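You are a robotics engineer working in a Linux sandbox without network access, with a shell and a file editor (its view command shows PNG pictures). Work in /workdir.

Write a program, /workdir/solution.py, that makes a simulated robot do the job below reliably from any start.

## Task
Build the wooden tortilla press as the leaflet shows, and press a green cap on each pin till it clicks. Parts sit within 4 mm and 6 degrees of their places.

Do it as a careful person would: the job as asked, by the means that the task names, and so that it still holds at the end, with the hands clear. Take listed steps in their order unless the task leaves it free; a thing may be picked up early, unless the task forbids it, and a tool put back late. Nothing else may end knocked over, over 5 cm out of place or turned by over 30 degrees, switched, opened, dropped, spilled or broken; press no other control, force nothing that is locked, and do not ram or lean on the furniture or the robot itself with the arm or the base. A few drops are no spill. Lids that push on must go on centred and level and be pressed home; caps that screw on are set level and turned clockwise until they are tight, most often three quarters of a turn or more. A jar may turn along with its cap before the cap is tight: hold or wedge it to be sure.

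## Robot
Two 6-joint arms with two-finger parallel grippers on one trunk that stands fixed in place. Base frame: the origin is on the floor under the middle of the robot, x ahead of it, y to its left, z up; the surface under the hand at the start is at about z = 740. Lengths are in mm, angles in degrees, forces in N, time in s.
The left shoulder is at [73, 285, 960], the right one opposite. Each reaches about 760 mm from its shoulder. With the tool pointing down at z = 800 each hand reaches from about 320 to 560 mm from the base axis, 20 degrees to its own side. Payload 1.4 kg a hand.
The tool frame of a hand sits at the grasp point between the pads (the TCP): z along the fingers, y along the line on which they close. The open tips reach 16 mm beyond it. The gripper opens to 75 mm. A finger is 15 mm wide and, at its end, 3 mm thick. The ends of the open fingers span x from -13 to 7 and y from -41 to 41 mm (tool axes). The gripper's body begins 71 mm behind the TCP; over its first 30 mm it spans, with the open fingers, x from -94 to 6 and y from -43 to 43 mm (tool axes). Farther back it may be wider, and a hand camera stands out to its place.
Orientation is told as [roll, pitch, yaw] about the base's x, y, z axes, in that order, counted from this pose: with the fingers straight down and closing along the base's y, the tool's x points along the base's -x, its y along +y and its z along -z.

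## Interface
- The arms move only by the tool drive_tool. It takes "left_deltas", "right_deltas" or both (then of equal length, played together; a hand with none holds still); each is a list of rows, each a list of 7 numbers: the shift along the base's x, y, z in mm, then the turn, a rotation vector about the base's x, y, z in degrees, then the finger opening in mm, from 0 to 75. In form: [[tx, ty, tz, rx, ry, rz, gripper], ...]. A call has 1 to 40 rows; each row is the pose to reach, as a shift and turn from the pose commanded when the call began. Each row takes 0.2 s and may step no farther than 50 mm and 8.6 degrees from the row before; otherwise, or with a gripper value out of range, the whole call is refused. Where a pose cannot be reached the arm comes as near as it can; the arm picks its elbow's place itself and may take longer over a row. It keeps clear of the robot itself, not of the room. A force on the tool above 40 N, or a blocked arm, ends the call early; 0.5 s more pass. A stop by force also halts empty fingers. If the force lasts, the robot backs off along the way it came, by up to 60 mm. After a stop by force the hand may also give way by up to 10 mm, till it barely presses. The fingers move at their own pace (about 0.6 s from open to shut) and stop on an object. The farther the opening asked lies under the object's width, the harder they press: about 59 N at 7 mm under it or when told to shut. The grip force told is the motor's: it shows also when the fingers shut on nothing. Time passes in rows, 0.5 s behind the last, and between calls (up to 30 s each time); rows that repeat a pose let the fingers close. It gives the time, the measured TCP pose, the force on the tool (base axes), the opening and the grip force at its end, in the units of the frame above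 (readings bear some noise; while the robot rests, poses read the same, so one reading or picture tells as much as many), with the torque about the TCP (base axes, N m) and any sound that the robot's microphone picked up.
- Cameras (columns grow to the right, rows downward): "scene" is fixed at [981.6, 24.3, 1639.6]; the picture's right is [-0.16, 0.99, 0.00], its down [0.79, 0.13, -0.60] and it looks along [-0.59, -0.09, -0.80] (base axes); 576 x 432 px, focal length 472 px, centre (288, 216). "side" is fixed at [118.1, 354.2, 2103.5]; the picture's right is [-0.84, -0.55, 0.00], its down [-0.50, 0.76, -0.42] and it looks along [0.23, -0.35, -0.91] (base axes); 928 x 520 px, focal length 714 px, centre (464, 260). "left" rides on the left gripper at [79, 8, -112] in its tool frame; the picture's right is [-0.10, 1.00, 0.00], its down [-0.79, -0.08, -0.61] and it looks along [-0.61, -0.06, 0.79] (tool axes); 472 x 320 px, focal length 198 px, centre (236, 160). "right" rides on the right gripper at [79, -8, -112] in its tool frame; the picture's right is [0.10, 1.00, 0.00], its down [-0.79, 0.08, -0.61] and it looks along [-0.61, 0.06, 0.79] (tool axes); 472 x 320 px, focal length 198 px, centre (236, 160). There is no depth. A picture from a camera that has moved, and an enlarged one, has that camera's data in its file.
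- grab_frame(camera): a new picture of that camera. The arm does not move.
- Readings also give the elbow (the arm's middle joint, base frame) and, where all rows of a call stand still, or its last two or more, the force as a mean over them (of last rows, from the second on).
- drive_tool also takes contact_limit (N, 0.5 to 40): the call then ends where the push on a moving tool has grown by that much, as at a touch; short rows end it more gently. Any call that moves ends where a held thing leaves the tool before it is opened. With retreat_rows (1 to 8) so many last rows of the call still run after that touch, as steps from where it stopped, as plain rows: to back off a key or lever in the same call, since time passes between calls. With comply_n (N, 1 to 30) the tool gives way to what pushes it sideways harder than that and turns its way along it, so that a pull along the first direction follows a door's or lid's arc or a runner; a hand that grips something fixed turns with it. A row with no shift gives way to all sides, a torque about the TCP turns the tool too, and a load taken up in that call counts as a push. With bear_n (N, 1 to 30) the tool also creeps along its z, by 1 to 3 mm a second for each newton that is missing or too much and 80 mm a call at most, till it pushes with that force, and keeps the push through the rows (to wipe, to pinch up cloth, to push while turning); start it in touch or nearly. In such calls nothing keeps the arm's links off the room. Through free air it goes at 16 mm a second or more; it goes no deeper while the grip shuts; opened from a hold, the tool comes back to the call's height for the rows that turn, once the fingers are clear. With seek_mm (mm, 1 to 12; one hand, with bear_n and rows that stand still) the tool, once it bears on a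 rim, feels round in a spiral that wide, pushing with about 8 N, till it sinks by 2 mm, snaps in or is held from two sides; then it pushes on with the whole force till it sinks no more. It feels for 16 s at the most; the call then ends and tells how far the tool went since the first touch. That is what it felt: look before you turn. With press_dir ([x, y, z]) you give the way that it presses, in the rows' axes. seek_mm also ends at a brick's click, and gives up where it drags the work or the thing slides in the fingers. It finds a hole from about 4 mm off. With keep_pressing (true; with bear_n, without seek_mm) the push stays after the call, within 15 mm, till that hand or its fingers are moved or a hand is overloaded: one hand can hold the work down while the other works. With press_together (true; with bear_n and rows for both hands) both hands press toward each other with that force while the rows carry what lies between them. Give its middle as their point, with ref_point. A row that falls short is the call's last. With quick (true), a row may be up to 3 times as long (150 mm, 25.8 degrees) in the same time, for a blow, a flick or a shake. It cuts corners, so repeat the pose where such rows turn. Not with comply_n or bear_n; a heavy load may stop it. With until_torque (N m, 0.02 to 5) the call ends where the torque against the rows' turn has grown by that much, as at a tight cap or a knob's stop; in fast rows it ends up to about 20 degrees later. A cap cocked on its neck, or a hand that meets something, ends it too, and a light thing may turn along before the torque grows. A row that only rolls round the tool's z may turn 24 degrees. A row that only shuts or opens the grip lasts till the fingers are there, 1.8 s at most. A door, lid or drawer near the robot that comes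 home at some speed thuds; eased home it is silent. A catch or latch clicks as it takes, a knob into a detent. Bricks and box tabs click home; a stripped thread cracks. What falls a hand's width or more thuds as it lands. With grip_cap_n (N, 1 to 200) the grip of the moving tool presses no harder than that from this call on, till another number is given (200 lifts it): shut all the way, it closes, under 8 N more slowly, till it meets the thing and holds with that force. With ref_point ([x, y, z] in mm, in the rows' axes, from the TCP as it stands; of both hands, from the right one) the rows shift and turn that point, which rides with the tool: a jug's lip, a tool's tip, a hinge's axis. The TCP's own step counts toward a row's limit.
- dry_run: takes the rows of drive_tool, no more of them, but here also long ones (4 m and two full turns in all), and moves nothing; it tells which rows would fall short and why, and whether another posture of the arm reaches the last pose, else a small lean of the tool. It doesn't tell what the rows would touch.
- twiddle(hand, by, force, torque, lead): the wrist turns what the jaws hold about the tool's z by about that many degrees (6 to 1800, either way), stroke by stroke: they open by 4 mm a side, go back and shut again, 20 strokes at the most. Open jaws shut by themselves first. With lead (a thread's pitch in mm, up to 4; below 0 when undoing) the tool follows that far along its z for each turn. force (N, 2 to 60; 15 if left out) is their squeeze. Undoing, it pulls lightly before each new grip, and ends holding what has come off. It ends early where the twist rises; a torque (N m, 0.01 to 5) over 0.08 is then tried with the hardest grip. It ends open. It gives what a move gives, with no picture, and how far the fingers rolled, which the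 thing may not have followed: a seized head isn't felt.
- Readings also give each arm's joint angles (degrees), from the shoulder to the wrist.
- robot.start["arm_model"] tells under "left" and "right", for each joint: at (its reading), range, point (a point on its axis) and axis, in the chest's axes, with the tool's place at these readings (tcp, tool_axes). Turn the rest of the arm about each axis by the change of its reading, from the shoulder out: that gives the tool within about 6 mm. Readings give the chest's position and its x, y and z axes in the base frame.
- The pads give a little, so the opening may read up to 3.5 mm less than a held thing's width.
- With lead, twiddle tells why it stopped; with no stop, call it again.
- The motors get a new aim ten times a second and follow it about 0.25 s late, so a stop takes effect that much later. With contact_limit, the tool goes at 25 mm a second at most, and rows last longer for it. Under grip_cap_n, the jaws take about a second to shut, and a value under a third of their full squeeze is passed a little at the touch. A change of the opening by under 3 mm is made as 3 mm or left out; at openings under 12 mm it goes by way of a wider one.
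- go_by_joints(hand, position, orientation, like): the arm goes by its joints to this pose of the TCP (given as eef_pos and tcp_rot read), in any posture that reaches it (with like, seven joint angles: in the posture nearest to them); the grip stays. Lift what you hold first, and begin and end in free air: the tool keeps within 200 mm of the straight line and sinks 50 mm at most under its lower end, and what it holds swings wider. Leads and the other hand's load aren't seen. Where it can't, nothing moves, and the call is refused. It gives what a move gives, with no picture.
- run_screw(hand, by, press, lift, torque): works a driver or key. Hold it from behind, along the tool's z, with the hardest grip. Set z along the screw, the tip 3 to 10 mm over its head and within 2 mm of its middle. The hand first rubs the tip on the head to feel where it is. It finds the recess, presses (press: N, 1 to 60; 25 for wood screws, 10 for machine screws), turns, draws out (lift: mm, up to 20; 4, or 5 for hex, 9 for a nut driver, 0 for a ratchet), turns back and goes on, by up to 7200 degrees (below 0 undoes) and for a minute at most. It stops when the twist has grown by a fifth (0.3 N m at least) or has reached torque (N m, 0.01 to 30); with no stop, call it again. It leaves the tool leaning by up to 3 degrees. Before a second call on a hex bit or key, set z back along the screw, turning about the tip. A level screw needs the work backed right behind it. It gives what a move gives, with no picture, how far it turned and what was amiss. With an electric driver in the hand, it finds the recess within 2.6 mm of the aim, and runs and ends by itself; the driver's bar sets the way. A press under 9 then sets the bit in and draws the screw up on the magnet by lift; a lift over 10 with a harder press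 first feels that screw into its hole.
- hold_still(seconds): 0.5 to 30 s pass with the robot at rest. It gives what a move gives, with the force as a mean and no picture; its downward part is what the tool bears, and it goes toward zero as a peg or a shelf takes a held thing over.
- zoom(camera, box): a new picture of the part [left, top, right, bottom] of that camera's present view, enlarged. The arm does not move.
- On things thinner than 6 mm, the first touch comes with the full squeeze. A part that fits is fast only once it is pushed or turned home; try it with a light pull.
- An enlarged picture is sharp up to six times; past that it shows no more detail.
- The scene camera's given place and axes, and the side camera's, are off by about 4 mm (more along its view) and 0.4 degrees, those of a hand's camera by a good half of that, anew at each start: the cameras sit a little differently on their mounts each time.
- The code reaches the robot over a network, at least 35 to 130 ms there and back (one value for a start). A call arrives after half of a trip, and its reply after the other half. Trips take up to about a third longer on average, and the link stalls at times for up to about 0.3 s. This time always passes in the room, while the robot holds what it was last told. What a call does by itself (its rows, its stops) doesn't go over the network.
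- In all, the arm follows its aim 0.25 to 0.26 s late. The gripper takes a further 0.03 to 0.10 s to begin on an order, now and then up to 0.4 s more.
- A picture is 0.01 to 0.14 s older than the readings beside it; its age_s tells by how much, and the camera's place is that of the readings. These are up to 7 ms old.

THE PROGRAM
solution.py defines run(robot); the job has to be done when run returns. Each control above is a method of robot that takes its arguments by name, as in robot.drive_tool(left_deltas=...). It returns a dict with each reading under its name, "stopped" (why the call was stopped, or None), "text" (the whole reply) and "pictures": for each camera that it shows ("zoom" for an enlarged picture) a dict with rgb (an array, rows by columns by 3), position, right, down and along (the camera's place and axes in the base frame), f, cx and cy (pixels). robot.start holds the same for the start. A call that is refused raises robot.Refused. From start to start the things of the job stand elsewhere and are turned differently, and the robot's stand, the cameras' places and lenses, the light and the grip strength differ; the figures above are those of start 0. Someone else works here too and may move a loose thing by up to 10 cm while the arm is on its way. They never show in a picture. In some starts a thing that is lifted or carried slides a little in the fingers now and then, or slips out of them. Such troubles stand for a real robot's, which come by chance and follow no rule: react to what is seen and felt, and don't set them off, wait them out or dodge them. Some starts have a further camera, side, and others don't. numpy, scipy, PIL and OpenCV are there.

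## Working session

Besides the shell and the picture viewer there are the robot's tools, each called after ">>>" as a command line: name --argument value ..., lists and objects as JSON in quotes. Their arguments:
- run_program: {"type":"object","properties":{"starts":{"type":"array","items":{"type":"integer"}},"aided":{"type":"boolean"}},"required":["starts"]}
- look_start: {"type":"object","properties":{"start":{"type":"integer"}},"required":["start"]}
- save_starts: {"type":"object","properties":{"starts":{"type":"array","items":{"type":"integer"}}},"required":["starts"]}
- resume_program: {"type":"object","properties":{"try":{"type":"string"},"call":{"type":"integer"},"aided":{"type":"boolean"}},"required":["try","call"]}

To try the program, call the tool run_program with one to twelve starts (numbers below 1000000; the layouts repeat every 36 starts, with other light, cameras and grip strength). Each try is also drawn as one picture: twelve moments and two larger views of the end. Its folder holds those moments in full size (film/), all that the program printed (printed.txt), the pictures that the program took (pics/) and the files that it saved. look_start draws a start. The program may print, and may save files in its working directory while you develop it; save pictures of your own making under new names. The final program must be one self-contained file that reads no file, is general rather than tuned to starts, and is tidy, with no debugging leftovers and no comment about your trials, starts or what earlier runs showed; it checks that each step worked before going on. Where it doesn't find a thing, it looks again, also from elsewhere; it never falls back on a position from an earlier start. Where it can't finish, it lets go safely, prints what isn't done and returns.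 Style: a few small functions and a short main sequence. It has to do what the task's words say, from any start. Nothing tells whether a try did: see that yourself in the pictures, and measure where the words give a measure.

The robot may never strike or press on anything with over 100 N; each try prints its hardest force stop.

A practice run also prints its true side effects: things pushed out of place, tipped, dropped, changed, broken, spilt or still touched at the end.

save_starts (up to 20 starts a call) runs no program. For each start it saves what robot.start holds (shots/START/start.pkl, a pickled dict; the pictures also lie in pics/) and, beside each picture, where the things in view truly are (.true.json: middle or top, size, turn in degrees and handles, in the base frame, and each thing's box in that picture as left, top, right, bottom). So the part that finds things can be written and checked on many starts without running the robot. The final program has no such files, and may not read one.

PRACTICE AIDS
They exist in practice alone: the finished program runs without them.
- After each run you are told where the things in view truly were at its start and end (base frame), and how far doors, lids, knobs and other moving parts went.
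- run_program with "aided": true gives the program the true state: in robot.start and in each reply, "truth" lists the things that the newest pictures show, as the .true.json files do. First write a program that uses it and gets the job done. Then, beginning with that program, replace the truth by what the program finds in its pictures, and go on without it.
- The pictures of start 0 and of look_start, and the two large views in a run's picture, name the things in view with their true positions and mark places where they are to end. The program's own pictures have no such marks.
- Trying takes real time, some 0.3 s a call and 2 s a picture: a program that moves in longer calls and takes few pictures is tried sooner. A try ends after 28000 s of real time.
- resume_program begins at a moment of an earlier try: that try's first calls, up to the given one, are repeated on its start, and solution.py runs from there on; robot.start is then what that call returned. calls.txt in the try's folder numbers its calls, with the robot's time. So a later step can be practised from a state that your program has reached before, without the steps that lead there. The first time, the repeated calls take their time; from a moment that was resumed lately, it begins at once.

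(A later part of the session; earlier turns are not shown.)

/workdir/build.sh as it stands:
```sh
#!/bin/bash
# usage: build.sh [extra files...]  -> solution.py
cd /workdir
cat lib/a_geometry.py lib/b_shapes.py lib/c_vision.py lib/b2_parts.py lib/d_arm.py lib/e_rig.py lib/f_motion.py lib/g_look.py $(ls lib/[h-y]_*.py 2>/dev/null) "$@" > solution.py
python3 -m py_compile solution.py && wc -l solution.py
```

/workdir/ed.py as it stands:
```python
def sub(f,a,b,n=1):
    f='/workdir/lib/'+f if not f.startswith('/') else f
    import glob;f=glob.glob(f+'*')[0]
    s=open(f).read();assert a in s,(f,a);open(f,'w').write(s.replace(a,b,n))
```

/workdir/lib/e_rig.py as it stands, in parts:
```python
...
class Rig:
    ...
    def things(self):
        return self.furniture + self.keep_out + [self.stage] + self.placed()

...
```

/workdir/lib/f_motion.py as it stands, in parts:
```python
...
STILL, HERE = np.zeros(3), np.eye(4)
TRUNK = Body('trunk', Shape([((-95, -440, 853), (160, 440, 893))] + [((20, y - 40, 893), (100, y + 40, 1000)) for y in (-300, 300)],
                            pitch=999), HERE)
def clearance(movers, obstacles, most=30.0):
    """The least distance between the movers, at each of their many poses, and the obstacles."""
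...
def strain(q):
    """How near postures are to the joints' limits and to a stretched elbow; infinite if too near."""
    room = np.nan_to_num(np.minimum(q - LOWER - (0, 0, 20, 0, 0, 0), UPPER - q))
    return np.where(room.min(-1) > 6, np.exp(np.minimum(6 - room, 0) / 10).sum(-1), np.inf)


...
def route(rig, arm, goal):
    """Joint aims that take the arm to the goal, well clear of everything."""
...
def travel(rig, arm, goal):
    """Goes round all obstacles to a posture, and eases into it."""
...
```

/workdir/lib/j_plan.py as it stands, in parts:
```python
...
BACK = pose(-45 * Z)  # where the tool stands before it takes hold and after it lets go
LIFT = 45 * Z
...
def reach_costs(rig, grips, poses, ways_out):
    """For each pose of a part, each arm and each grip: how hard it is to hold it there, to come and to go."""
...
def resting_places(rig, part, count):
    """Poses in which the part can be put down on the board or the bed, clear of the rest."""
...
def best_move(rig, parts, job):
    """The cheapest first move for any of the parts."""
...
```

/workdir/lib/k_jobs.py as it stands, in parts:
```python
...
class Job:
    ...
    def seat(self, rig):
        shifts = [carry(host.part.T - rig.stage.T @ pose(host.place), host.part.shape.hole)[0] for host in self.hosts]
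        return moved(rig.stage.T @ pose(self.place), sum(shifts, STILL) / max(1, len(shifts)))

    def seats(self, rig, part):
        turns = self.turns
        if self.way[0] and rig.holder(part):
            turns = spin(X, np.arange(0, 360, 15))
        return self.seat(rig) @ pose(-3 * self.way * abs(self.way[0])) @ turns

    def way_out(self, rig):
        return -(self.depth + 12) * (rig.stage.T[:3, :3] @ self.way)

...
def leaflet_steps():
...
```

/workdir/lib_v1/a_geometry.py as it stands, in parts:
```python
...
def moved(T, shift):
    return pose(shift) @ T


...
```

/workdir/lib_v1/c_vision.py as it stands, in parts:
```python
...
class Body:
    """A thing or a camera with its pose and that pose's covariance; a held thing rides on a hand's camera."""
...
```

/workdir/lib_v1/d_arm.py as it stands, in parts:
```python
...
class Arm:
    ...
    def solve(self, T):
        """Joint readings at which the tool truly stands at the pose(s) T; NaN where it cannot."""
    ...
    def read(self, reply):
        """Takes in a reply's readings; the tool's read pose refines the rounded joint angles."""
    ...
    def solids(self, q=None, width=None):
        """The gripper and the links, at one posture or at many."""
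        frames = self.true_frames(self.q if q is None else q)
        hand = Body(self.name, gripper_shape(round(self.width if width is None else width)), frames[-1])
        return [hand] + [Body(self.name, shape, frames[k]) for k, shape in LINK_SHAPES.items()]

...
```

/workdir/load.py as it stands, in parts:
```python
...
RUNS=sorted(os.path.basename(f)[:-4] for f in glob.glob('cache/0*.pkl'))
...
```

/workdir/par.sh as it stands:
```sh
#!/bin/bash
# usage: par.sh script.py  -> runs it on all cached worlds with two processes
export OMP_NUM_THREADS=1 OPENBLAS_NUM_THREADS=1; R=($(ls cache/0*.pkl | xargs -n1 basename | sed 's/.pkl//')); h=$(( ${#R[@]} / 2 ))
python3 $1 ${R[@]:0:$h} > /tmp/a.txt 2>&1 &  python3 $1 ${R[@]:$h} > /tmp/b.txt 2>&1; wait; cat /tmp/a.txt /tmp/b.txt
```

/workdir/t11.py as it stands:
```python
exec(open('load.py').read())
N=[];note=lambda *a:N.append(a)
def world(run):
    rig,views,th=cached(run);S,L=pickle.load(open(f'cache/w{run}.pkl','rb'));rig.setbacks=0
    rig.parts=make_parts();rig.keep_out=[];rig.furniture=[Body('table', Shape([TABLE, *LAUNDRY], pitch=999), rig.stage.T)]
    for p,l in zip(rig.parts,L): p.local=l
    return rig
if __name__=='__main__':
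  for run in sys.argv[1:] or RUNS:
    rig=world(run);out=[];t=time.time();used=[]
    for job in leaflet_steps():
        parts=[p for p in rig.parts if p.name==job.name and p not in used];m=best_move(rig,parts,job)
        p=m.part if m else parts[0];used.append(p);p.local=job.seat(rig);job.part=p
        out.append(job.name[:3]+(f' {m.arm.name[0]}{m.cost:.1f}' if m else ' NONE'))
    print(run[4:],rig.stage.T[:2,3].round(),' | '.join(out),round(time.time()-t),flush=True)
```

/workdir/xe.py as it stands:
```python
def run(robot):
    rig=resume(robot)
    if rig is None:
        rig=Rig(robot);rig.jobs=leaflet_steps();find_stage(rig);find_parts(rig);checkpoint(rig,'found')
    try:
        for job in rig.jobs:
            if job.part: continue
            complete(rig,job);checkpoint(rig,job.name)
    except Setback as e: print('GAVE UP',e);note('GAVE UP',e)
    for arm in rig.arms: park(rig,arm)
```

```bash
cd /workdir; time ./par.sh t11.py
```

```text
start38 [492. -48.] tal r3.2 | sho r3.5 | tal r3.3 | sho r3.3 | lid l6.6 | pin r4.5 | lev r3.8 | pin r4.5 | cap r10.6 | cap r6.3 4
start40 [496. 153.] tal r3.6 | sho l3.7 | tal r3.8 | sho l3.8 | lid l3.9 | pin l4.2 | lev l4.0 | pin l4.1 | cap l6.3 | cap r6.8 2
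start42 [438. -44.] tal r3.2 | sho r3.4 | tal r4.0 | sho r3.7 | lid l3.3 | pin r9.1 | lev l7.5 | pin NONE | cap r10.9 | cap r6.4 7
start43 [543.  57.] tal r3.3 | sho l5.7 | tal r3.3 | sho NONE | lid l7.6 | pin r4.3 | lev r4.2 | pin r4.3 | cap l7.5 | cap r6.4 1
start45 [442. 206.] tal r3.5 | sho l3.2 | tal r9.6 | sho l3.3 | lid l3.3 | pin l9.7 | lev l3.9 | pin l5.0 | cap l11.1 | cap r6.8 6
start47 [546. -92.] tal r3.3 | sho l3.5 | tal r4.9 | sho NONE | lid l3.8 | pin r4.1 | lev r8.0 | pin r4.1 | cap r11.0 | cap r11.0 2
start75 [535. -93.] tal r3.3 | sho r3.5 | tal NONE | sho r3.4 | lid l3.8 | pin r4.2 | lev r4.2 | pin r4.3 | cap r10.8 | cap r6.0 2
start77 [541.   2.] tal r3.7 | sho r4.0 | tal r10.8 | sho r4.2 | lid NONE | pin r4.3 | lev r4.1 | pin r4.3 | cap r10.3 | cap r6.2 2
start36 [545. -98.] tal r3.3 | sho r3.5 | tal r3.3 | sho l3.5 | lid l3.8 | pin r4.1 | lev r4.2 | pin r4.3 | cap r11.0 | cap r6.2 3
start49 [491. 159.] tal l3.3 | sho l3.2 | tal l3.4 | sho l3.4 | lid l4.3 | pin l4.3 | lev l4.1 | pin l4.1 | cap l6.4 | cap r6.7 1
start50 [493. -42.] tal r3.5 | sho r3.5 | tal r3.8 | sho r9.3 | lid l3.5 | pin r4.4 | lev r3.8 | pin r4.5 | cap r10.5 | cap r6.0 2
start51 [486. -37.] tal r3.7 | sho r3.6 | tal r9.1 | sho r3.4 | lid l6.9 | pin r4.2 | lev NONE | pin r4.2 | cap r10.5 | cap r5.6 2
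start52 [494.  58.] tal r3.3 | sho r4.1 | tal r3.5 | sho r3.9 | lid l4.7 | pin r4.3 | lev l5.0 | pin r4.4 | cap l7.3 | cap r6.3 2
start53 [544.   7.] tal r3.3 | sho r6.4 | tal r3.4 | sho r11.8 | lid l6.4 | pin r4.3 | lev l6.5 | pin r4.3 | cap r10.4 | cap r6.2 4
real	0m26.505s
user	0m42.963s
sys	0m1.465s
```

```bash
cd /workdir; python3 - <<'E'
from ed import sub
sub('g_look','''    if posture is None:
        return []
    travel(rig, arm, posture)
''','''    if posture is None or route(rig, arm, posture) is None:
        return []
    travel(rig, arm, posture)
''')
E
git init -q . 2>/dev/null; printf 'runs\ncache\nshots\npics\nstart0\n*.png\n*.pkl\n__pycache__\n' > .gitignore; git checkout -q -- . 2>/dev/null; python3 - <<'E'
from ed import sub
sub('g_look','''    if posture is None or route(rig, arm, posture) is None:
        return []
    travel(rig, arm, posture)
''','''    if posture is None:
        return []
    try:
        travel(rig, arm, posture)
    except Setback:
        return []
''')
E
git add -A >/dev/null 2>&1; git -c user.name=a -c user.email=a@b commit -qm base; ./build.sh xe.py devlog.py
```

```text
1673 solution.pybash: git: command not found
```

>>> resume_program --try "022_start36" --call 507 --aided true

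```text
start 36: the program ran to its end; ended at 825 s after 153 calls; force stops 0; side effects: none; picture: runs/025_start36/film.png
truly, at the start (base frame, mm): short post middle [323.0, -274.0, 789.0], turned -169.0 degrees; short post middle [625.0, -337.0, 789.0], turned -86.0 degrees; tall post middle [381.0, -235.0, 802.0], turned -84.0 degrees; tall post middle [625.0, -265.0, 802.0], turned 90.0 degrees; press lid middle [545.0, 231.0, 775.0], turned 5.0 degrees; press lever middle [387.0, -24.0, 764.0], turned -90.0 degrees; hinge pin middle [485.0, -305.0, 762.0], turned -90.0 degrees; hinge pin middle [485.0, -375.0, 762.0], turned -90.0 degrees; pin cap middle [386.0, -305.0, 762.0], turned -90.0 degrees; pin cap middle [386.0, -375.0, 762.0], turned -90.0 degrees; tortilla press work board middle [477.0, -95.0, 753.0], turned -90.0 degrees; press bed middle [542.0, -95.0, 766.0], turned -90.0 degrees; folded teal t-shirt middle [463.0, -668.0, 771.0], turned -89.0 degrees; folded white t-shirt middle [461.0, -665.0, 750.0], turned -91.0 degrees
truly, at the end (base frame, mm): short post middle [521.0, 17.0, 793.0], turned -90.0 degrees; short post middle [565.0, 17.0, 793.0], turned -90.0 degrees; tall post middle [565.0, -207.0, 806.0], turned -90.0 degrees; tall post middle [521.0, -207.0, 806.0], turned 90.0 degrees; press lid middle [543.0, -71.0, 803.0], turned -91.0 degrees; press lever middle [544.0, -84.0, 838.0], turned -90.0 degrees; hinge pin middle [542.0, 18.0, 812.0], turned -90.0 degrees; hinge pin middle [541.0, -207.0, 838.0], turned -92.0 degrees; pin cap middle [584.0, 18.0, 812.0], turned -90.0 degrees; pin cap middle [583.0, -208.0, 838.0], turned -91.0 degrees; folded teal t-shirt middle [463.0, -668.0, 771.0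], turned -89.0 degrees; folded white t-shirt middle [461.0, -665.0, 750.0], turned -91.0 degrees
```

```bash
cd /workdir; cat runs/025_start36/notes.txt | cut -c1-220; cat runs/025_start36/printed.txt
```

```text
507 JOB cap (40.2, 112, 61.3) 0
507 plan cap 11.0 [(0, 1, 4), (268, 1, 4), (268, 0, 11), (14, 0, 11)] 20
507 plan cap 10.94 [(0, 1, 11), (267, 1, 11), (267, 0, 11), (14, 0, 11)] 28
511   confirm cap 0.89 184 [-0.5 -0.4  0.1  0.  -0.3  0.1] [0.3 0.2 0.4 0.8 0.5 0.4]
513   arrive [-1.   0.8 -0.1 -0.3 -0.2  0.1]
514   width 19.4
517   confirm cap 0.9 176 [ 0.3  0.3  0.2 -0.2  0.2  0.4] [0.3 0.1 0.3 0.6 0.5 0.4]
517 plan cap 10.39 [(0, 1, 224), (275, 1, 224), (275, 0, 11), (21, 0, 11)] 6
521   confirm cap 0.89 180 [ 0.1  0.  -0.2  0.1  0.   0.1] [0.2 0.1 0.3 0.6 0.5 0.4]
529   confirm cap 0.87 291 [ 0.7 -1.1 -0.9 -0.3  1.  -0.6] [0.1 0.2 0.2 0.6 0.4 0.3]
529 plan cap 6.94 [(0, 0, 4), (14, 0, 4)] 2
533   confirm cap 0.88 203 [-1.1 -0.3  1.2  0.4  0.2  0.1] [0.4 0.3 0.5 0.7 0.5 0.4]
537   arrive [-0.  -0.6 -0.6 -0.4  0.3  0.4]
538   width 19.7
541   confirm cap 0.87 180 [-0.1 -1.  -1.  -0.5  0.8 -0.4] [0.3 0.1 0.3 0.6 0.5 0.4]
541 plan cap 6.96 [(0, 0, 224), (21, 0, 224)] 2
542 brace right 3.29 [ 0.9  0.2 -0.5] [-0.   0.9  0.4] [ 41.7  40.2 114.5 -34.3 116.7  38.5]
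547   confirm pin 0.82 256 [-0.4 -0.2 -0.2 15.5 -0.4 -1. ] [0.1 0.1 0.1 0.8 0.2 0.1]
557   width 20.4 [-1.  -0.5 -0.4 -1.   0.5 -1. ]
562   confirm cap 0.85 318 [ 0.1  0.1 -0.2  0.9 -0.8  0.8] [0.2 0.1 0.2 0.6 0.4 0.3]
567   confirm cap 0.81 266 [-0.1 -0.1 -0.  -0.   0.2 -0.3] [0.1 0.1 0.1 0.4 0.4 0.3]
574   lined up False [14.8  0.7 -0.7 -1.9  0.2 -0.1] [-0.  0.  0.]
575     step [ 9.5 -0.2  2.1  0.   1.1 -0.3]
576     step [ 2.4 -0.2  0.6 -0.2  0.1 -0. ]
577     push 3 [ 1.2  0.7 -0.2 -0.3  0.3  0.2] [-2.3, 0.6, 0.3] [-6.5, -1.3, 3.0] False
578     push 5 [ 1.   0.3 -0.8 -0.3  0.4  0.2] [9.8, -0.8, -1.2] [-7.5, -0.6, 2.9] False
579     push 7 [ 0.6  0.1 -0.9 -0.4  0.4  0.2] [11.7, 0.0, -0.4] [-8.9, -0.9, 1.7] False
580     push 9 [-0.4 -0.1 -1.7 -0.4  0.6  0.3] [12.1, -1.1, 0.9] [-10.1, -1.7, 1.5] False
581     push 11 [-1.6  0.1 -2.  -0.6  0.7  0.2] [10.0, -0.4, -1.3] [-13.8, -1.3, 2.0] False
582     push 13 [-2.1 -0.4 -2.6 -0.7  0.6 -0.1] [18.1, -2.2, -0.1] [-14.0, -1.8, 1.0] False
583     push 15 [-2.6 -0.6 -2.9 -0.8  0.7 -0.1] [19.9, -1.5, 0.0] [-16.6, 0.1, 1.1] False
584 TEXT ['heard: snap']
584     push 17 [-4.1 -1.  -2.7 -1.   0.7 -0.2] [21.5, -1.4, -0.8] [-20.1, -2.1, 2.2] True
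585     push 12.75 [-3.5 -0.5 -1.8 -1.   0.5 -0.3] [17.6, -1.9, -0.8] [-15.2, -0.7, 0.4] True
586     push 8.5 [-2.4 -0.2 -0.8 -0.9  0.2 -0.3] [10.1, -0.7, -0.5] [-10.4, -1.5, 2.8] True
587     push 4.25 [-1.3  0.5  0.5 -0.6 -0.  -0.4] [1.6, 0.0, -1.3] [-5.3, -0.4, 1.2] True
588     push 0.0 [-0.1  0.9  1.3 -0.3 -0.2 -0.5] [-1.6, 0.3, -1.0] [-0.8, -1.5, 2.5] True
598   confirm cap 0.85 214 [-0.1 -0.3 -1.3  0.5  0.3  1.8] [0.1 0.1 0.1 0.5 0.5 0.6]
598   miss cap [ 0.4  1.  -0.6  0.   1.2  0.6]
599 CHECKPOINT cap 735.0
599 JOB cap (40.2, -112, 86.3) 0
599 plan cap 6.57 [(0, 1, 4), (4, 1, 4)] 12
603   confirm cap 0.88 207 [ 0.7  0.2  0.1 -0.7  0.4  0.1] [0.4 0.2 0.5 0.7 0.5 0.4]
604   arrive [ 0.8 -0.7 -0.1  0.1  0.2  0. ]
605   width 19.7
608   confirm cap 0.9 177 [ 1.5  0.3  0.8 -0.2 -0.   0.4] [0.3 0.1 0.3 0.6 0.5 0.4]
608 plan cap 5.89 [(0, 1, 224), (6, 1, 224)] 2
609 brace left 3.07 [ 1.  -0.1 -0.1] [ 0.   0.7 -0.7] [ 60.5  66.7  75.  -42.8 144.9  56. ]
614   confirm pin 0.74 216 [ 0.   0.7 -0.8 -7.2  0.3  0.3] [0.1 0.1 0.2 0.8 0.2 0.1]
618   width 19.4 [ 0.1 -1.3 -0.6  0.4  0.2  0.1]
623   confirm cap 0.87 296 [-0.  -0.  -0.  -0.  -0.6 -0.4] [0.1 0.1 0.1 0.5 0.4 0.3]
628   confirm cap 0.85 262 [-0.1 -0.   0.  -0.1  0.2 -0.1] [0.1 0.1 0.1 0.4 0.4 0.3]
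635   lined up False [13.5  2.3  0.5 -1.5  0.8 -0.3] [-0.  0.  0.]
636     step [ 8.5  0.5  1.  -1.9  1.3 -0.1]
637     step [ 2.8  0.4  1.1  0.2 -0.1  0.1]
638     push 3 [ 0.9  0.3 -0.4  0.4  0.2 -0.6] [0.2, -0.2, 1.0] [-4.6, 1.2, -0.2] False
639     push 5 [ 0.4  0.8 -0.4  0.5  0.3 -0.8] [8.3, -1.6, -0.2] [-5.4, -0.1, -0.2] False
640     push 7 [-0.6  0.5 -0.7  0.7  0.4 -0.5] [5.8, 0.9, 0.4] [-7.7, 0.4, -0.2] False
641     push 9 [-0.8  0.7 -0.7  1.   0.5 -0.4] [14.2, -2.3, -0.6] [-10.5, 1.2, 0.4] False
642     push 11 [-1.1  0.7 -0.9  1.1  0.4 -0.3] [12.1, -0.6, 0.1] [-11.9, 2.3, 0.0] False
643 TEXT ['heard: snap']
643     push 13 [-2.2  1.  -0.7  1.2  0.6 -0.4] [14.6, -1.1, -1.2] [-13.7, 2.0, 1.2] True
644     push 9.75 [-2.3  0.6 -0.4  1.2  0.4 -0.2] [8.7, 0.7, -0.3] [-12.0, 1.5, -0.7] True
645     push 6.5 [-1.6  0.  -0.1  1.3  0.3 -0.1] [12.4, -3.6, -0.9] [-7.6, 2.3, 0.2] True
646     push 3.25 [-1.6 -0.3  0.6  1.   0.3  0.1] [7.1, -1.2, -1.1] [-3.6, 0.6, 0.3] True
647     push 0.0 [-1.4 -0.5  0.9  0.8  0.3  0.1] [2.3, 0.0, -0.3] [1.0, -0.1, -0.2] True
657   confirm cap 0.87 205 [-1.4  0.6  1.1 -7.3 -1.2 -1.6] [0.1 0.1 0.1 0.6 0.7 0.7]
657   miss cap [-2.4 -2.4  0.6  0.   1.1 -1.5]
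658 CHECKPOINT cap 813.5
```

View /workdir/runs/025_start36/film.png

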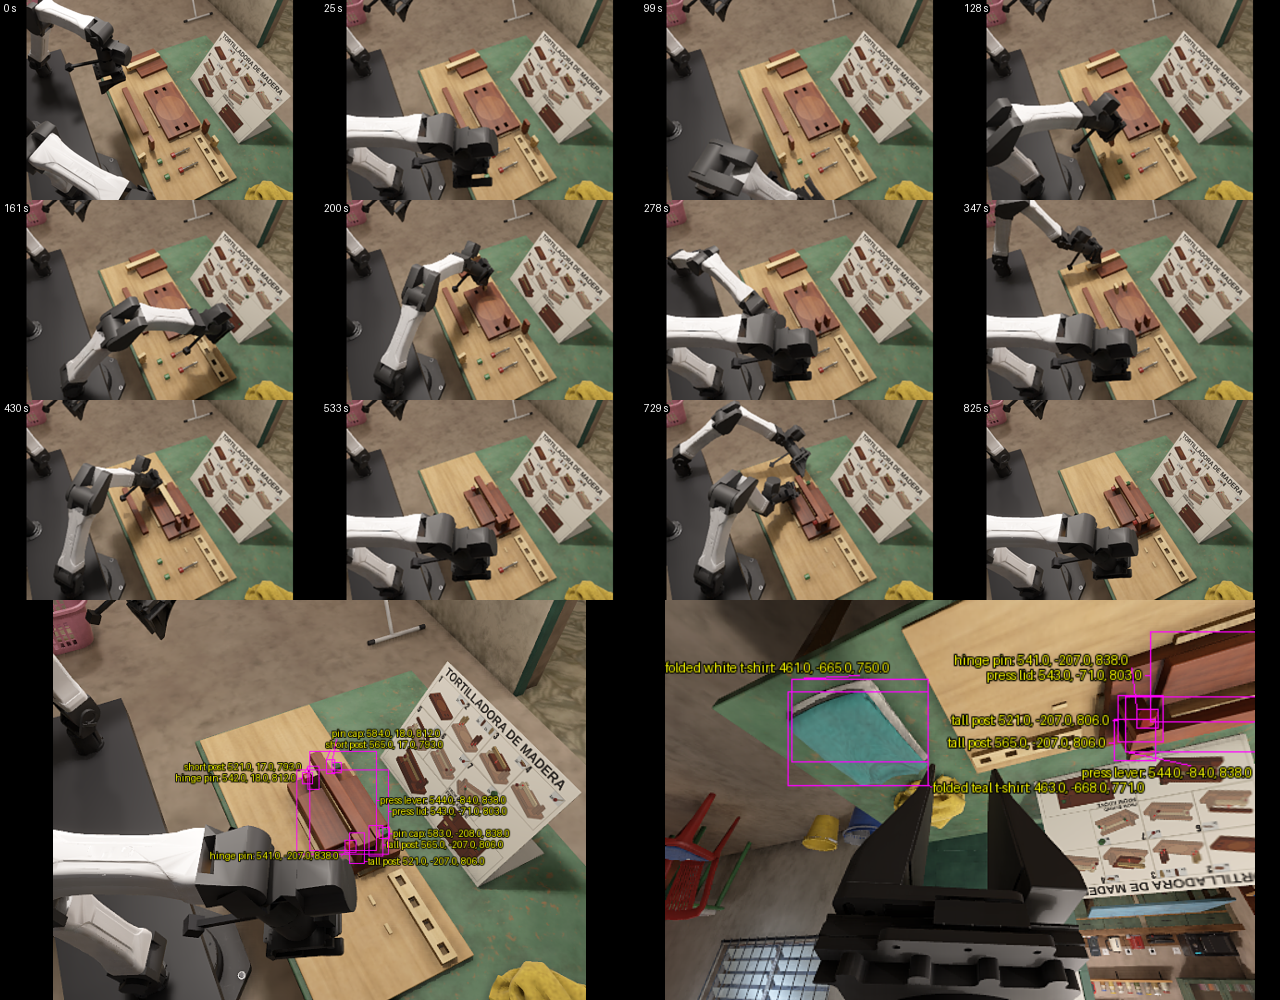

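```bash
cd /workdir; for a in "43 3" "47 3" "75 2" "77 4" "51 6" "42 7" "42 5" "45 5"; do echo "== $a"; python3 t21.py $a | cut -c1-250; done
```

```text
== 43 3
short post [ 118.05 -276.24   -5.78] [ 660.4  -219.29  746.22] axes [-0.01  0.03  1.  ] [-1.   -0.04 -0.01] [ 0.04 -1.    0.03]
    {} []
    {'l:OK': 40, 'l:lid': 9, 'l:lever': 6, 'l:stage': 3, 'r:stage': 10, 'r:OK': 2, 'r:lever': 6, 'r:table': 16} [(np.float64(24.7), 'stage', 'l', 50), (np.float64(24.7), 'stage', 'l', 37), (np.float64(24.3), 'short post', 'l', 49), (np.float64(24.3),
0 38 set()
== 47 3
short post [ 153.75 -417.31   -5.01] [ 700.27 -509.32  746.99] axes [ 0.02 -0.   -1.  ] [0.78 0.63 0.01] [ 0.63 -0.78  0.02]
    {} []
    {'l:OK': 22, 'l:lid': 8, 'l:lever': 2, 'l:table': 10, 'l:stage': 2, 'r:OK': 16, 'r:stage': 10, 'r:lever': 2, 'r:table': 11} [(np.float64(24.8), 'stage', 'r', 50), (np.float64(24.8), 'stage', 'r', 37), (np.float64(24.6), 'stage', 'l', 50), (np.flo
0 38 set()
== 75 2
tall post [  34.32 -451.55   15.26] [ 568.25 -544.78  767.26] axes [0.29 0.35 0.89] [-0.75  0.66 -0.02] [-0.59 -0.66  0.45]
    {'r:table': 8} [(np.float64(-20.2), 'table', 'r', 10), (np.float64(-20.3), 'table', 'r', 190), (np.float64(-20.9), 'table', 'r', 11), (np.float64(-21.3), 'table', 'r', 9)]
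    {'l:short post': 2, 'l:table': 12, 'l:stage': 9, 'r:OK': 56, 'r:short post': 2, 'r:stage': 4} [(np.float64(24.4), 'tall post', 'r', 49), (np.float64(24.4), 'tall post', 'r', 36), (np.float64(19.6), 'tall post', 'r', 48), (np.float64(19.6), 'tall 
0 52 set()
== 77 4
lid [ 55.43 300.03  -1.17] [596.75 302.18 750.83] axes [-1. -0. -0.] [ 0. -1.  0.] [-0.  0.  1.]
    {} []
    {'l:OK': 2, 'l:short post': 3, 'r:tall post': 3, 'r:OK': 4} [(np.float64(19.7), 'short post', 'l', 26), (np.float64(14.9), 'tall post', 'r', 42), (np.float64(10.8), 'tall post', 'r', 43), (np.float64(9.6), 'short post', 'l', 8)]
0 6 set()
== 51 6
lever [-190.53  165.11   11.86] [295.19 127.61 763.86] axes [ 0.98  0.19 -0.01] [ 0.19 -0.98  0.  ] [-0.01 -0.   -1.  ]
    {'l:OK': 27, 'r:OK': 16} [(np.float64(3.7), 'stage', 'r', 79), (np.float64(3.7), 'stage', 'r', 78), (np.float64(3.7), 'stage', 'r', 77), (np.float64(3.7), 'stage', 'r', 76)]
    {'l:OK': 16, 'r:tall post': 8, 'r:OK': 26} [(np.float64(4.0), 'lid', 'r', 105), (np.float64(4.0), 'lid', 'r', 98), (np.float64(4.0), 'lid', 'r', 97), (np.float64(4.0), 'lid', 'r', 96)]
43 42 set()
== 42 7
pin [ -57.01 -210.07   10.49] [ 380.31 -253.52  762.49] axes [1.   0.01 0.01] [-0.01  1.   -0.02] [-0.01  0.02  1.  ]
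    {'l:lever': 2, 'l:tall post': 1, 'l:stage': 5, 'r:OK': 4, 'r:robot': 2, 'r:stage': 10, 'r:lever': 2, 'r:tall post': 1} [(np.float64(2.2), 'stage', 'r', 0), (np.float64(2.1), 'stage', 'r', 3), (np.float64(2.1), 'stage', 'r', 2), (np.float64(2.0), 
    {'l:robot': 20, 'l:stage': 2, 'l:lever': 20, 'r:tall post': 34, 'r:robot': 30, 'r:lever': 4, 'l:tall post': 4} [(np.float64(-0.5), 'robot', 'r', 102), (np.float64(-0.5), 'robot', 'r', 4), (np.float64(-0.8), 'tall post', 'l', 101), (np.float64(-0.
4 0 set()
== 42 5
pin [ -57.01 -210.07   10.49] [ 380.31 -253.52  762.49] axes [1.   0.01 0.01] [-0.01  1.   -0.02] [-0.01  0.02  1.  ]
    {'l:stage': 4, 'l:lever': 4, 'r:OK': 4, 'r:robot': 2, 'r:stage': 10, 'r:lever': 3} [(np.float64(2.2), 'stage', 'r', 0), (np.float64(2.1), 'stage', 'r', 3), (np.float64(2.1), 'stage', 'r', 2), (np.float64(2.0), 'stage', 'r', 1)]
    {'l:short post': 34, 'l:robot': 22, 'l:OK': 4, 'l:lid': 2, 'r:short post': 8, 'r:robot': 18, 'r:OK': 4, 'r:lid': 22} [(np.float64(1.2), 'robot', 'r', 104), (np.float64(1.2), 'robot', 'r', 6), (np.float64(0.6), 'robot', 'l', 104), (np.float64(0.6)
4 5 set()
pin [ -56.93 -280.18    9.87] [ 380.27 -323.62  761.87] axes [ 1.   -0.   -0.01] [ 0.    1.   -0.01] [0.01 0.01 1.  ]
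    {'l:stage': 7, 'r:OK': 4, 'r:robot': 2, 'r:stage': 13, 'r:tall post': 1} [(np.float64(2.6), 'stage', 'r', 3), (np.float64(2.6), 'stage', 'r', 2), (np.float64(2.5), 'stage', 'r', 1), (np.float64(2.5), 'stage', 'r', 0)]
    {'l:short post': 34, 'l:robot': 22, 'l:OK': 4, 'l:lid': 2, 'r:short post': 8, 'r:robot': 18, 'r:OK': 4, 'r:lid': 22} [(np.float64(1.2), 'robot', 'r', 104), (np.float64(1.2), 'robot', 'r', 6), (np.float64(0.6), 'robot', 'l', 104), (np.float64(0.6)
4 5 set()
== 45 5
pin [ -56.93 -209.97   10.19] [386.06  -4.01 762.19] axes [ 1.  0. -0.] [ 0.   -1.    0.02] [-0.   -0.02 -1.  ]
    {'l:stage': 8, 'l:tall post': 1, 'l:OK': 6, 'l:robot': 1, 'r:stage': 8, 'r:OK': 6, 'r:robot': 1} [(np.float64(2.5), 'stage', 'r', 59), (np.float64(2.5), 'stage', 'r', 58), (np.float64(2.5), 'stage', 'r', 57), (np.float64(2.5), 'stage', 'r', 56)]
    {'l:short post': 30, 'l:robot': 28, 'l:lid': 20, 'r:lid': 22, 'r:robot': 6, 'r:OK': 2, 'r:table': 3, 'r:stage': 5} [(np.float64(0.9), 'lid', 'r', 21), (np.float64(0.9), 'lid', 'r', 7), (np.float64(-0.3), 'robot', 'l', 89), (np.float64(-0.3), 'rob
12 2 set()
pin [ -57.05 -280.02    9.86] [386.11 -74.07 761.86] axes [ 1.    0.   -0.01] [-0.    1.   -0.02] [0.01 0.02 1.  ]
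    {'l:OK': 6, 'l:robot': 1, 'l:stage': 7, 'r:OK': 6, 'r:robot': 1, 'r:stage': 9} [(np.float64(2.5), 'stage', 'r', 2), (np.float64(2.4), 'stage', 'r', 3), (np.float64(2.3), 'stage', 'r', 1), (np.float64(2.3), 'stage', 'r', 0)]
    {'l:short post': 30, 'l:robot': 28, 'l:lid': 20, 'r:lid': 22, 'r:robot': 6, 'r:OK': 2, 'r:table': 3, 'r:stage': 5} [(np.float64(0.9), 'lid', 'r', 21), (np.float64(0.9), 'lid', 'r', 7), (np.float64(-0.3), 'robot', 'l', 89), (np.float64(-0.3), 'rob
12 2 set()
```

```bash
cd /workdir; cat xf.py | cut -c1-260; cat > t22.py <<'E'
exec(open('t11.py').read().split("if __name__")[0])
run,idx=sys.argv[1],int(sys.argv[2]);run=[r for r in RUNS if r.endswith('t'+run)][0]
rig=world(run);used=[]
for k,job in enumerate(leaflet_steps()):
    parts=[p for p in rig.parts if p.name==job.name and p not in used]
    if k==idx: break
    m=best_move(rig,parts,job);p=m.part if m else parts[0];used.append(p);p.local=job.seat(rig);job.part=p
part=parts[0];seat=job.seats(rig,part)[0];way=job.way_out(rig)
for side,arm in enumerate(rig.arms):
  for g,(G,w) in enumerate(zip(part.grips,part.widths)):
    tool=seat@G;T=moved(tool,np.outer((0,1),way));q=arm.solve(T);qb=arm.solve(tool@BACK)
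    if not np.isfinite(strain(q).sum()+strain(qb)): continue
    s=arm.solids(q,w);hand,ua,fa,wr,cam=s
    th=[(clearance(s,[t]).min(),t.name) for t in rig.things() if t is not part]
    folded = [Body('', body.shape, inv(ua.local) @ body.local) for body in (hand, cam)]
    if min(th)[0]>-3: print(arm.name,g,'z',tool[:3,2],'y',tool[:3,1],'things %.1f %s'%min(th),'trunk',np.array([clearance([b],[TRUNK],60.).min() for b in (hand,fa,wr,cam)]).round(),'fold',np.array([clearance([b],[Body('',ua.shape,HERE)],60.).min() for b in folded]).round(),q[1].round())
E
python3 t22.py 42 7; echo; python3 t22.py 45 5; echo;  python3 t22.py 42 5
```

```text
def tr(rig,tag):
    r=rig.robot.grab_frame(camera='scene');note(tag,[(t['name'][-3:],t['centre']) for t in r.get('truth',[]) if ('pin' in t['name'] and t['centre'][2]>770) or 'bed' in t['name']])
def extra(r): return [l for l in r['text'].split('\n') if not l.startswith(('left_','right_','chest','time')) and 'joints allow' not in l]
def run(robot):
    rig=resume(robot);job=rig.jobs[9];pin=job.hosts[0].part
    move=bring(rig,job,[p for p in rig.parts if p.name=='cap']);arm,part=move.arm,move.part;turn=pose(turn=rotvec(inv(job.seat(rig))@move.target));other=rig.other(arm)
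    way,lead=-X,pose(job.lead);G=lambda:job.seat(rig)@turn@lead
    goal=lambda left:moved(G(),-left*way);tip=lambda:arm.grasp()@lead
    travel(rig,arm,arm.solve(goal(26)@inv(tip())));ptip=brace(rig,other,job.hosts[0]);tr(rig,'braced')
    confirm(rig,arm,part,slippage(arm),goal(14)[:3,3],[pin])
    glide(rig,arm,goal(17),tip(),pace=3);confirm(rig,arm,part,slippage(arm)/9,goal(14)[:3,3],[pin])
    W=(1.8,.6,.6,1.5,1.5,1.5);note(settle(rig,arm,goal(17),tip(),W),arm.name,arm.q,arm.tool[:3,2],(part.T@lead-G())[:3,3])
    for left in(10,5,0):
        creep(rig,arm,goal(left),tip(),W);note(left,(part.T@lead-G())[:3,3],(other.tool@ptip-pin.T)[:3,3]);tr(rig,'  ')
    rig.x=(arm,other,part,pin,ptip,G(),lead);checkpoint(rig,'cap on')
    P=other.tool@ptip
    for F in list(range(2,30,2))+[20,10,4,0]:
        left=(part.T@lead-G())[0,3];q1=arm.solve(goal(left)@inv(tip()));q2=other.solve(P@inv(ptip));rig.heard=''
        aims={arm:q1+arm.give(q1,-F*X,tip()),other:q2+other.give(q2,(F+1)*X,ptip)}
        r=rig.drive({a:np.linspace(a.aim,t,4)[1:] for a,t in aims.items()})
        note(F,gap(G(),part.T@lead),gap(P,other.tool@ptip),r[arm.name+'_force'],r[other.name+'_force'],extra(r))
        if F%8==0: tr(rig,'   ')
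    checkpoint(rig,'pressed')
left 5 z [ 0.64 -0.   -0.77] y [0. 1. 0.] things 2.9 tall post trunk [ 60.  60.  57. -14.] fold [60. 60.] [ 70.  50.  65.  48. 127.  64.]
left 6 z [ 0.77 -0.   -0.64] y [0. 1. 0.] things 3.8 tall post trunk [ 54.  60.  38. -11.] fold [60. 60.] [ 72.  48.  73.  39. 137.  64.]
left 101 z [ 0.34 -0.66 -0.66] y [ 0.    0.71 -0.71] things -0.8 tall post trunk [60. 39. 55.  2.] fold [60. 60.] [ 55.  32. 113. -13.  85.  66.]
left 102 z [ 0.5  -0.61 -0.61] y [ 0.    0.71 -0.71] things 0.9 tall post trunk [ 60.  35.  38. -12.] fold [60. 60.] [ 59.  30. 118. -20.  97.  69.]
left 103 z [ 0.64 -0.54 -0.54] y [ 0.    0.71 -0.71] things 2.9 tall post trunk [ 60.  28.  13. -19.] fold [60. 60.] [ 63.  31. 121. -26. 110.  71.]
left 104 z [ 0.77 -0.46 -0.45] y [ 0.    0.71 -0.71] things 3.8 tall post trunk [ 44.  18.  -2. -13.] fold [60. 60.] [ 68.  33. 122. -32. 123.  72.]
right 3 z [ 0.34 -0.   -0.94] y [0. 1. 0.] things -0.9 tall post trunk [60. 60. 60. 13.] fold [60. 60.] [ 31.   4. 131.  28. 100.  32.]
right 4 z [ 0.5  -0.   -0.87] y [0. 1. 0.] things 0.9 tall post trunk [60. 50. 60. -2.] fold [60. 60.] [ 35.  -2. 140.  17. 107.  34.]
right 5 z [ 0.64 -0.   -0.77] y [0. 1. 0.] things 2.9 tall post trunk [ 60.  41.  43. -14.] fold [60. 60.] [ 39.  -7. 149.   5. 114.  34.]
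right 6 z [ 0.77 -0.   -0.64] y [0. 1. 0.] things 3.8 tall post trunk [ 54.  19.  22. -11.] fold [60. 60.] [ 44.  -9. 157.  -8. 122.  34.]
right 16 z [ 0.17  0.7  -0.7 ] y [0.   0.71 0.71] things -2.1 tall post trunk [60. 60. 60. 20.] fold [60. 60.] [  3.  11. 139.  14.  47.  17.]
right 17 z [ 0.34  0.66 -0.66] y [0.   0.71 0.71] things -0.9 tall post trunk [60. 45. 59.  2.] fold [60. 51.] [  4.   4. 150.  -3.  50.  26.]
right 18 z [ 0.5   0.61 -0.61] y [0.   0.71 0.71] things 0.9 tall post trunk [ 60.  16.  34. -12.] fold [60. 39.] [  5.  -2. 161. -20.  56.  34.]
right 101 z [ 0.34 -0.66 -0.66] y [ 0.    0.71 -0.71] things -0.9 tall post trunk [60. 60. 60.  2.] fold [60. 60.] [ 49.  36. 100.  67. 134.  52.]
right 102 z [ 0.5  -0.61 -0.61] y [ 0.    0.71 -0.71] things 0.9 tall post trunk [ 60.  53.  50. -12.] fold [60. 60.] [ 53.  31. 110.  56. 141.  50.]
right 103 z [ 0.64 -0.54 -0.54] y [ 0.    0.71 -0.71] things 2.9 tall post trunk [ 60.  52.  32. -19.] fold [60. 60.] [ 56.  26. 119.  44. 147.  46.]
right 104 z [ 0.77 -0.46 -0.45] y [ 0.    0.71 -0.71] things 3.8 tall post trunk [ 44.  41.  15. -13.] fold [60. 60.] [ 59.  22. 129.  29. 153.  39.]

left 3 z [ 0.34  0.   -0.94] y [-0.  1.  0.] things -0.5 short post trunk [60. 60. 60. 10.] fold [60. 19.] [ -5.  -5. 146.  15.  88.  -4.]
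left 4 z [ 0.5   0.   -0.87] y [-0.  1.  0.] things 1.2 short post trunk [60. 32. 53. -7.] fold [60. 38.] [ -5. -13. 156.   4.  87.  -4.]
left 5 z [ 0.64  0.   -0.77] y [-0.  1.  0.] things 3.2 short post trunk [60.  5. 33. -8.] fold [60. 50.] [ -6. -21. 166.  -9.  86.  -5.]
left 17 z [ 0.34  0.67 -0.66] y [-0.    0.71  0.71] things -0.6 lid trunk [60. 51. 55.  7.] fold [60. 45.] [ 27.  15. 140.  22. 138.  19.]
left 18 z [ 0.5   0.61 -0.61] y [-0.    0.71  0.71] things 1.2 short post trunk [60. 47. 27. -7.] fold [60. 29.] [ 30.   9. 150.   6. 140.  12.]
left 19 z [ 0.64  0.54 -0.54] y [-0.    0.71  0.71] things 3.2 short post trunk [60. 18.  5. -8.] fold [60. 44.] [ 32.   5. 161. -14. 142.   3.]
left 100 z [ 0.18 -0.7  -0.7 ] y [-0.    0.71 -0.71] things -1.9 short post trunk [60. 60. 60. 25.] fold [60. 60.] [-30.  26. 124.  43.  47. -32.]
left 101 z [ 0.34 -0.66 -0.66] y [-0.    0.71 -0.71] things -0.6 short post trunk [60. 59. 52.  6.] fold [60. 60.] [-34.  20. 133.  31.  42. -28.]
left 102 z [ 0.5  -0.61 -0.61] y [-0.    0.71 -0.71] things 1.2 short post trunk [60. 49. 26. -7.] fold [60. 44.] [-37.  14. 143.  18.  38. -23.]
left 103 z [ 0.64 -0.54 -0.54] y [-0.    0.71 -0.71] things 3.2 short post trunk [60. 32.  5. -8.] fold [60. 41.] [-41.   9. 153.   0.  34. -16.]
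left 104 z [ 0.77 -0.45 -0.45] y [-0.    0.71 -0.71] things 4.1 short post trunk [ 49.   5. -16.   2.] fold [60. 50.] [-43.   8. 164. -23.  31.  -6.]
right 17 z [ 0.34  0.67 -0.66] y [-0.    0.71  0.71] things -0.8 short post trunk [60. 45. 60.  7.] fold [60. 60.] [64. 60. 64.  6. 91. 74.]
right 18 z [ 0.5   0.61 -0.61] y [-0.    0.71  0.71] things 0.9 short post trunk [60. 20. 41. -7.] fold [60. 60.] [ 68.  58.  70.  -0. 103.  76.]
right 19 z [ 0.64  0.54 -0.54] y [-0.    0.71  0.71] things 2.9 short post trunk [60.  2. 16. -8.] fold [60. 60.] [ 71.  58.  72.  -5. 115.  77.]
right 20 z [ 0.76  0.46 -0.45] y [-0.    0.71  0.71] things 3.6 lid trunk [ 49. -15.  -7.   2.] fold [60. 60.] [ 74.  60.  72.  -7. 127.  78.]
right 21 z [ 0.17  0.7  -0.7 ] y [ 0.   -0.71 -0.71] things 2.9 short post trunk [42. 15. 24. 60.] fold [60. 60.] [  70.   59.   68.    5.   85. -102.]

left 3 z [ 0.34 -0.   -0.94] y [0. 1. 0.] things -0.8 short post trunk [60. 60. 60.  7.] fold [60. 60.] [ 45.  19. 119.  28. 104.  43.]
left 4 z [ 0.5  -0.   -0.87] y [0. 1. 0.] things 0.9 short post trunk [ 60.  60.  39. -10.] fold [60. 60.] [ 49.  15. 127.  18. 113.  45.]
left 5 z [ 0.64 -0.   -0.77] y [0. 1. 0.] things 2.9 short post trunk [60. 60. 23. -8.] fold [60. 60.] [ 54.  12. 134.   7. 122.  46.]
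left 6 z [ 0.77 -0.   -0.64] y [0. 1. 0.] things 3.8 short post trunk [45. 49.  3.  5.] fold [60. 60.] [ 58.  12. 141.  -5. 131.  46.]
left 19 z [ 0.64  0.54 -0.54] y [0.   0.71 0.71] things 2.9 short post trunk [60. 20. 20. -8.] fold [60. 60.] [ 64.  46.  92.  62. 145.  57.]
left 20 z [ 0.77  0.45 -0.45] y [0.   0.71 0.71] things 3.6 lid trunk [45. 13. -3.  2.] fold [60. 60.] [ 67.  42. 102.  50. 153.  53.]
left 100 z [ 0.17 -0.7  -0.7 ] y [ 0.    0.71 -0.71] things -2.1 short post trunk [60. 43. 60. 21.] fold [60. 60.] [ 22.  18. 140.  -9.  55.  37.]
left 101 z [ 0.34 -0.66 -0.66] y [ 0.    0.71 -0.71] things -0.8 short post trunk [60. 42. 43.  2.] fold [60. 60.] [ 25.  14. 150. -25.  63.  44.]
left 102 z [ 0.5  -0.61 -0.61] y [ 0.    0.71 -0.71] things 0.9 short post trunk [ 60.  13.  16. -11.] fold [60. 60.] [ 29.  12. 158. -40.  73.  50.]
left 103 z [ 0.64 -0.54 -0.54] y [ 0.    0.71 -0.71] things 2.9 short post trunk [60. -1. -1. -8.] fold [60. 60.] [ 34.  15. 165. -56.  86.  55.]
left 104 z [ 0.77 -0.46 -0.45] y [ 0.    0.71 -0.71] things 3.8 short post trunk [ 45. -12. -19.   2.] fold [60. 60.] [ 42.  22. 169. -72. 100.  58.]
right 3 z [ 0.34 -0.   -0.94] y [0. 1. 0.] things -0.9 short post trunk [60. 60. 60.  7.] fold [60. 60.] [ 57.  40.  86.  44. 107.  58.]
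right 4 z [ 0.5  -0.   -0.87] y [0. 1. 0.] things 0.9 short post trunk [ 60.  60.  44. -10.] fold [60. 60.] [ 61.  36.  94.  35. 116.  60.]
right 5 z [ 0.64 -0.   -0.77] y [0. 1. 0.] things 2.9 short post trunk [60. 60. 29. -8.] fold [60. 60.] [ 64.  34. 101.  26. 126.  60.]
right 6 z [ 0.77 -0.   -0.64] y [0. 1. 0.] things 3.8 short post trunk [45. 44.  9.  5.] fold [60. 60.] [ 68.  33. 107.  16. 135.  60.]
right 17 z [ 0.34  0.66 -0.66] y [0.   0.71 0.71] things -0.8 short post trunk [60. 31. 49.  2.] fold [60. 60.] [ 46.  26. 132. -25.  77.  62.]
right 18 z [ 0.5   0.61 -0.61] y [0.   0.71 0.71] things 0.9 short post trunk [ 60.  28.  23. -12.] fold [60. 60.] [ 50.  25. 138. -35.  90.  66.]
right 19 z [ 0.64  0.54 -0.54] y [0.   0.71 0.71] things 2.9 short post trunk [60. 22.  0. -8.] fold [60. 60.] [ 55.  26. 142. -44. 103.  68.]
right 20 z [ 0.77  0.45 -0.45] y [0.   0.71 0.71] things 3.6 lid trunk [ 45.   3. -15.   2.] fold [60. 60.] [ 60.  29. 144. -51. 116.  70.]
```

```bash
cd /workdir; cp -r lib lib_v2; cat > t23.py <<'E'
exec(open('t11.py').read().split("if __name__")[0])
run,idx='51',6;run=[r for r in RUNS if r.endswith('t'+run)][0]
rig=world(run);used=[]
for k,job in enumerate(leaflet_steps()):
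    parts=[p for p in rig.parts if p.name==job.name and p not in used]
    if k==idx: break
    m=best_move(rig,parts,job);p=m.part if m else parts[0];used.append(p);p.local=job.seat(rig);job.part=p
part=parts[0];P=resting_places(rig,part,300);print(len(P));L=inv(rig.stage.T)@P
print(np.c_[L[:,:3,3],np.degrees(np.arctan2(L[:,1,1],L[:,0,1])),L[:,2,2]][:40].round())
print([(p.name,(inv(rig.stage.T)@p.T)[:3,3].round()) for p in rig.parts])
C=reach_costs(rig,part.grips,P,np.tile(LIFT,(len(P),1)));print(np.isfinite(C).sum(-1)[:40].T)
E
python3 t23.py
```

```text
300
[[-186.  232.   12.  -72.    1.]
 [-112.  -57.   12.   91.    1.]
 [-158.  126.   14.   73.    0.]
 [-128.  279.   12.  -71.    1.]
 [ -82.  174.   14. -177.    0.]
 [  18.  313.   14.  137.    0.]
 [ -83.  235.   14.  164.    0.]
 [ -84.  303.   14.  108.    0.]
 [ -63.  353.   14.  -15.    0.]
 [ -87.  304.   12.  152.    1.]
 [-141.  128.   14. -106.    0.]
 [-171.   -0.   14.  122.    0.]
 [   9.  307.   12.   41.    1.]
 [ -65.  232.   14.  -14.    0.]
 [ -80.  279.   14.   67.    0.]
 [  -6.  214.   12. -178.    1.]
 [  -7.  238.   14.   -6.    0.]
 [-140.  269.   14.  -48.    0.]
 [ -64.  295.   12.  -61.    1.]
 [-140.  329.   14. -144.    0.]
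 [ -69.  240.   12. -178.    1.]
 [  -4.  356.   14.    4.    0.]
 [-146.   57.   14.  -95.    0.]
 [-130.  145.   14.   56.    0.]
 [ -52.  252.   14.  -16.    0.]
 [  -5.  255.   12.  173.    1.]
 [ -58.  233.   14.  -10.    0.]
 [-172.  202.   14.  -82.    0.]
 [ -76.  202.   12.   53.    1.]
 [  12.  245.   14.   33.    0.]
 [-117.  171.   12. -117.    1.]
 [-121.  268.   12.   14.    1.]
 [-147.  227.   14.  104.    0.]
 [-168. -131.   14.   67.    0.]
 [ -67.  293.   14. -178.    0.]
 [-108.  289.   12.  142.    1.]
 [-188.  164.   12.  -89.    1.]
 [ -98.  307.   14.  131.    0.]
 [-126.  167.   14.   87.    0.]
 [ -79.  250.   12. -105.    1.]]
[('leaflet', array([267.,  77., 124.])), ('lid', array([ 0.,  0., 28.])), ('lever', array([-191.,  165.,   12.])), ('pin', array([ -57., -280.,   10.])), ('pin', array([ -1., 112.,  61.])), ('cap', array([-156., -210.,   10.])), ('cap', array([-156., -280.,   10.])), ('tall post', array([ -22., -112.,   54.])), ('tall post', array([  22., -112.,   54.])), ('short post', array([-22., 112.,  42.])), ('short post', array([ 22., 112.,  42.]))]
[[31 14  0 36  0  0  0  0  0 22  0  0 19  0  0 17  0  0 27  0 21  0  0  0  0 18  0  0 43  0 46 24  0  0  0 23 33  0  0 45]
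 [10 33  0  2  0  0  0  0  0  0  0  0  0  0  0  1  0  0  0  0  2  0  0  0  0  0  0  0  9  0 12  4  0  0  0  0 16  0  0  6]]
```

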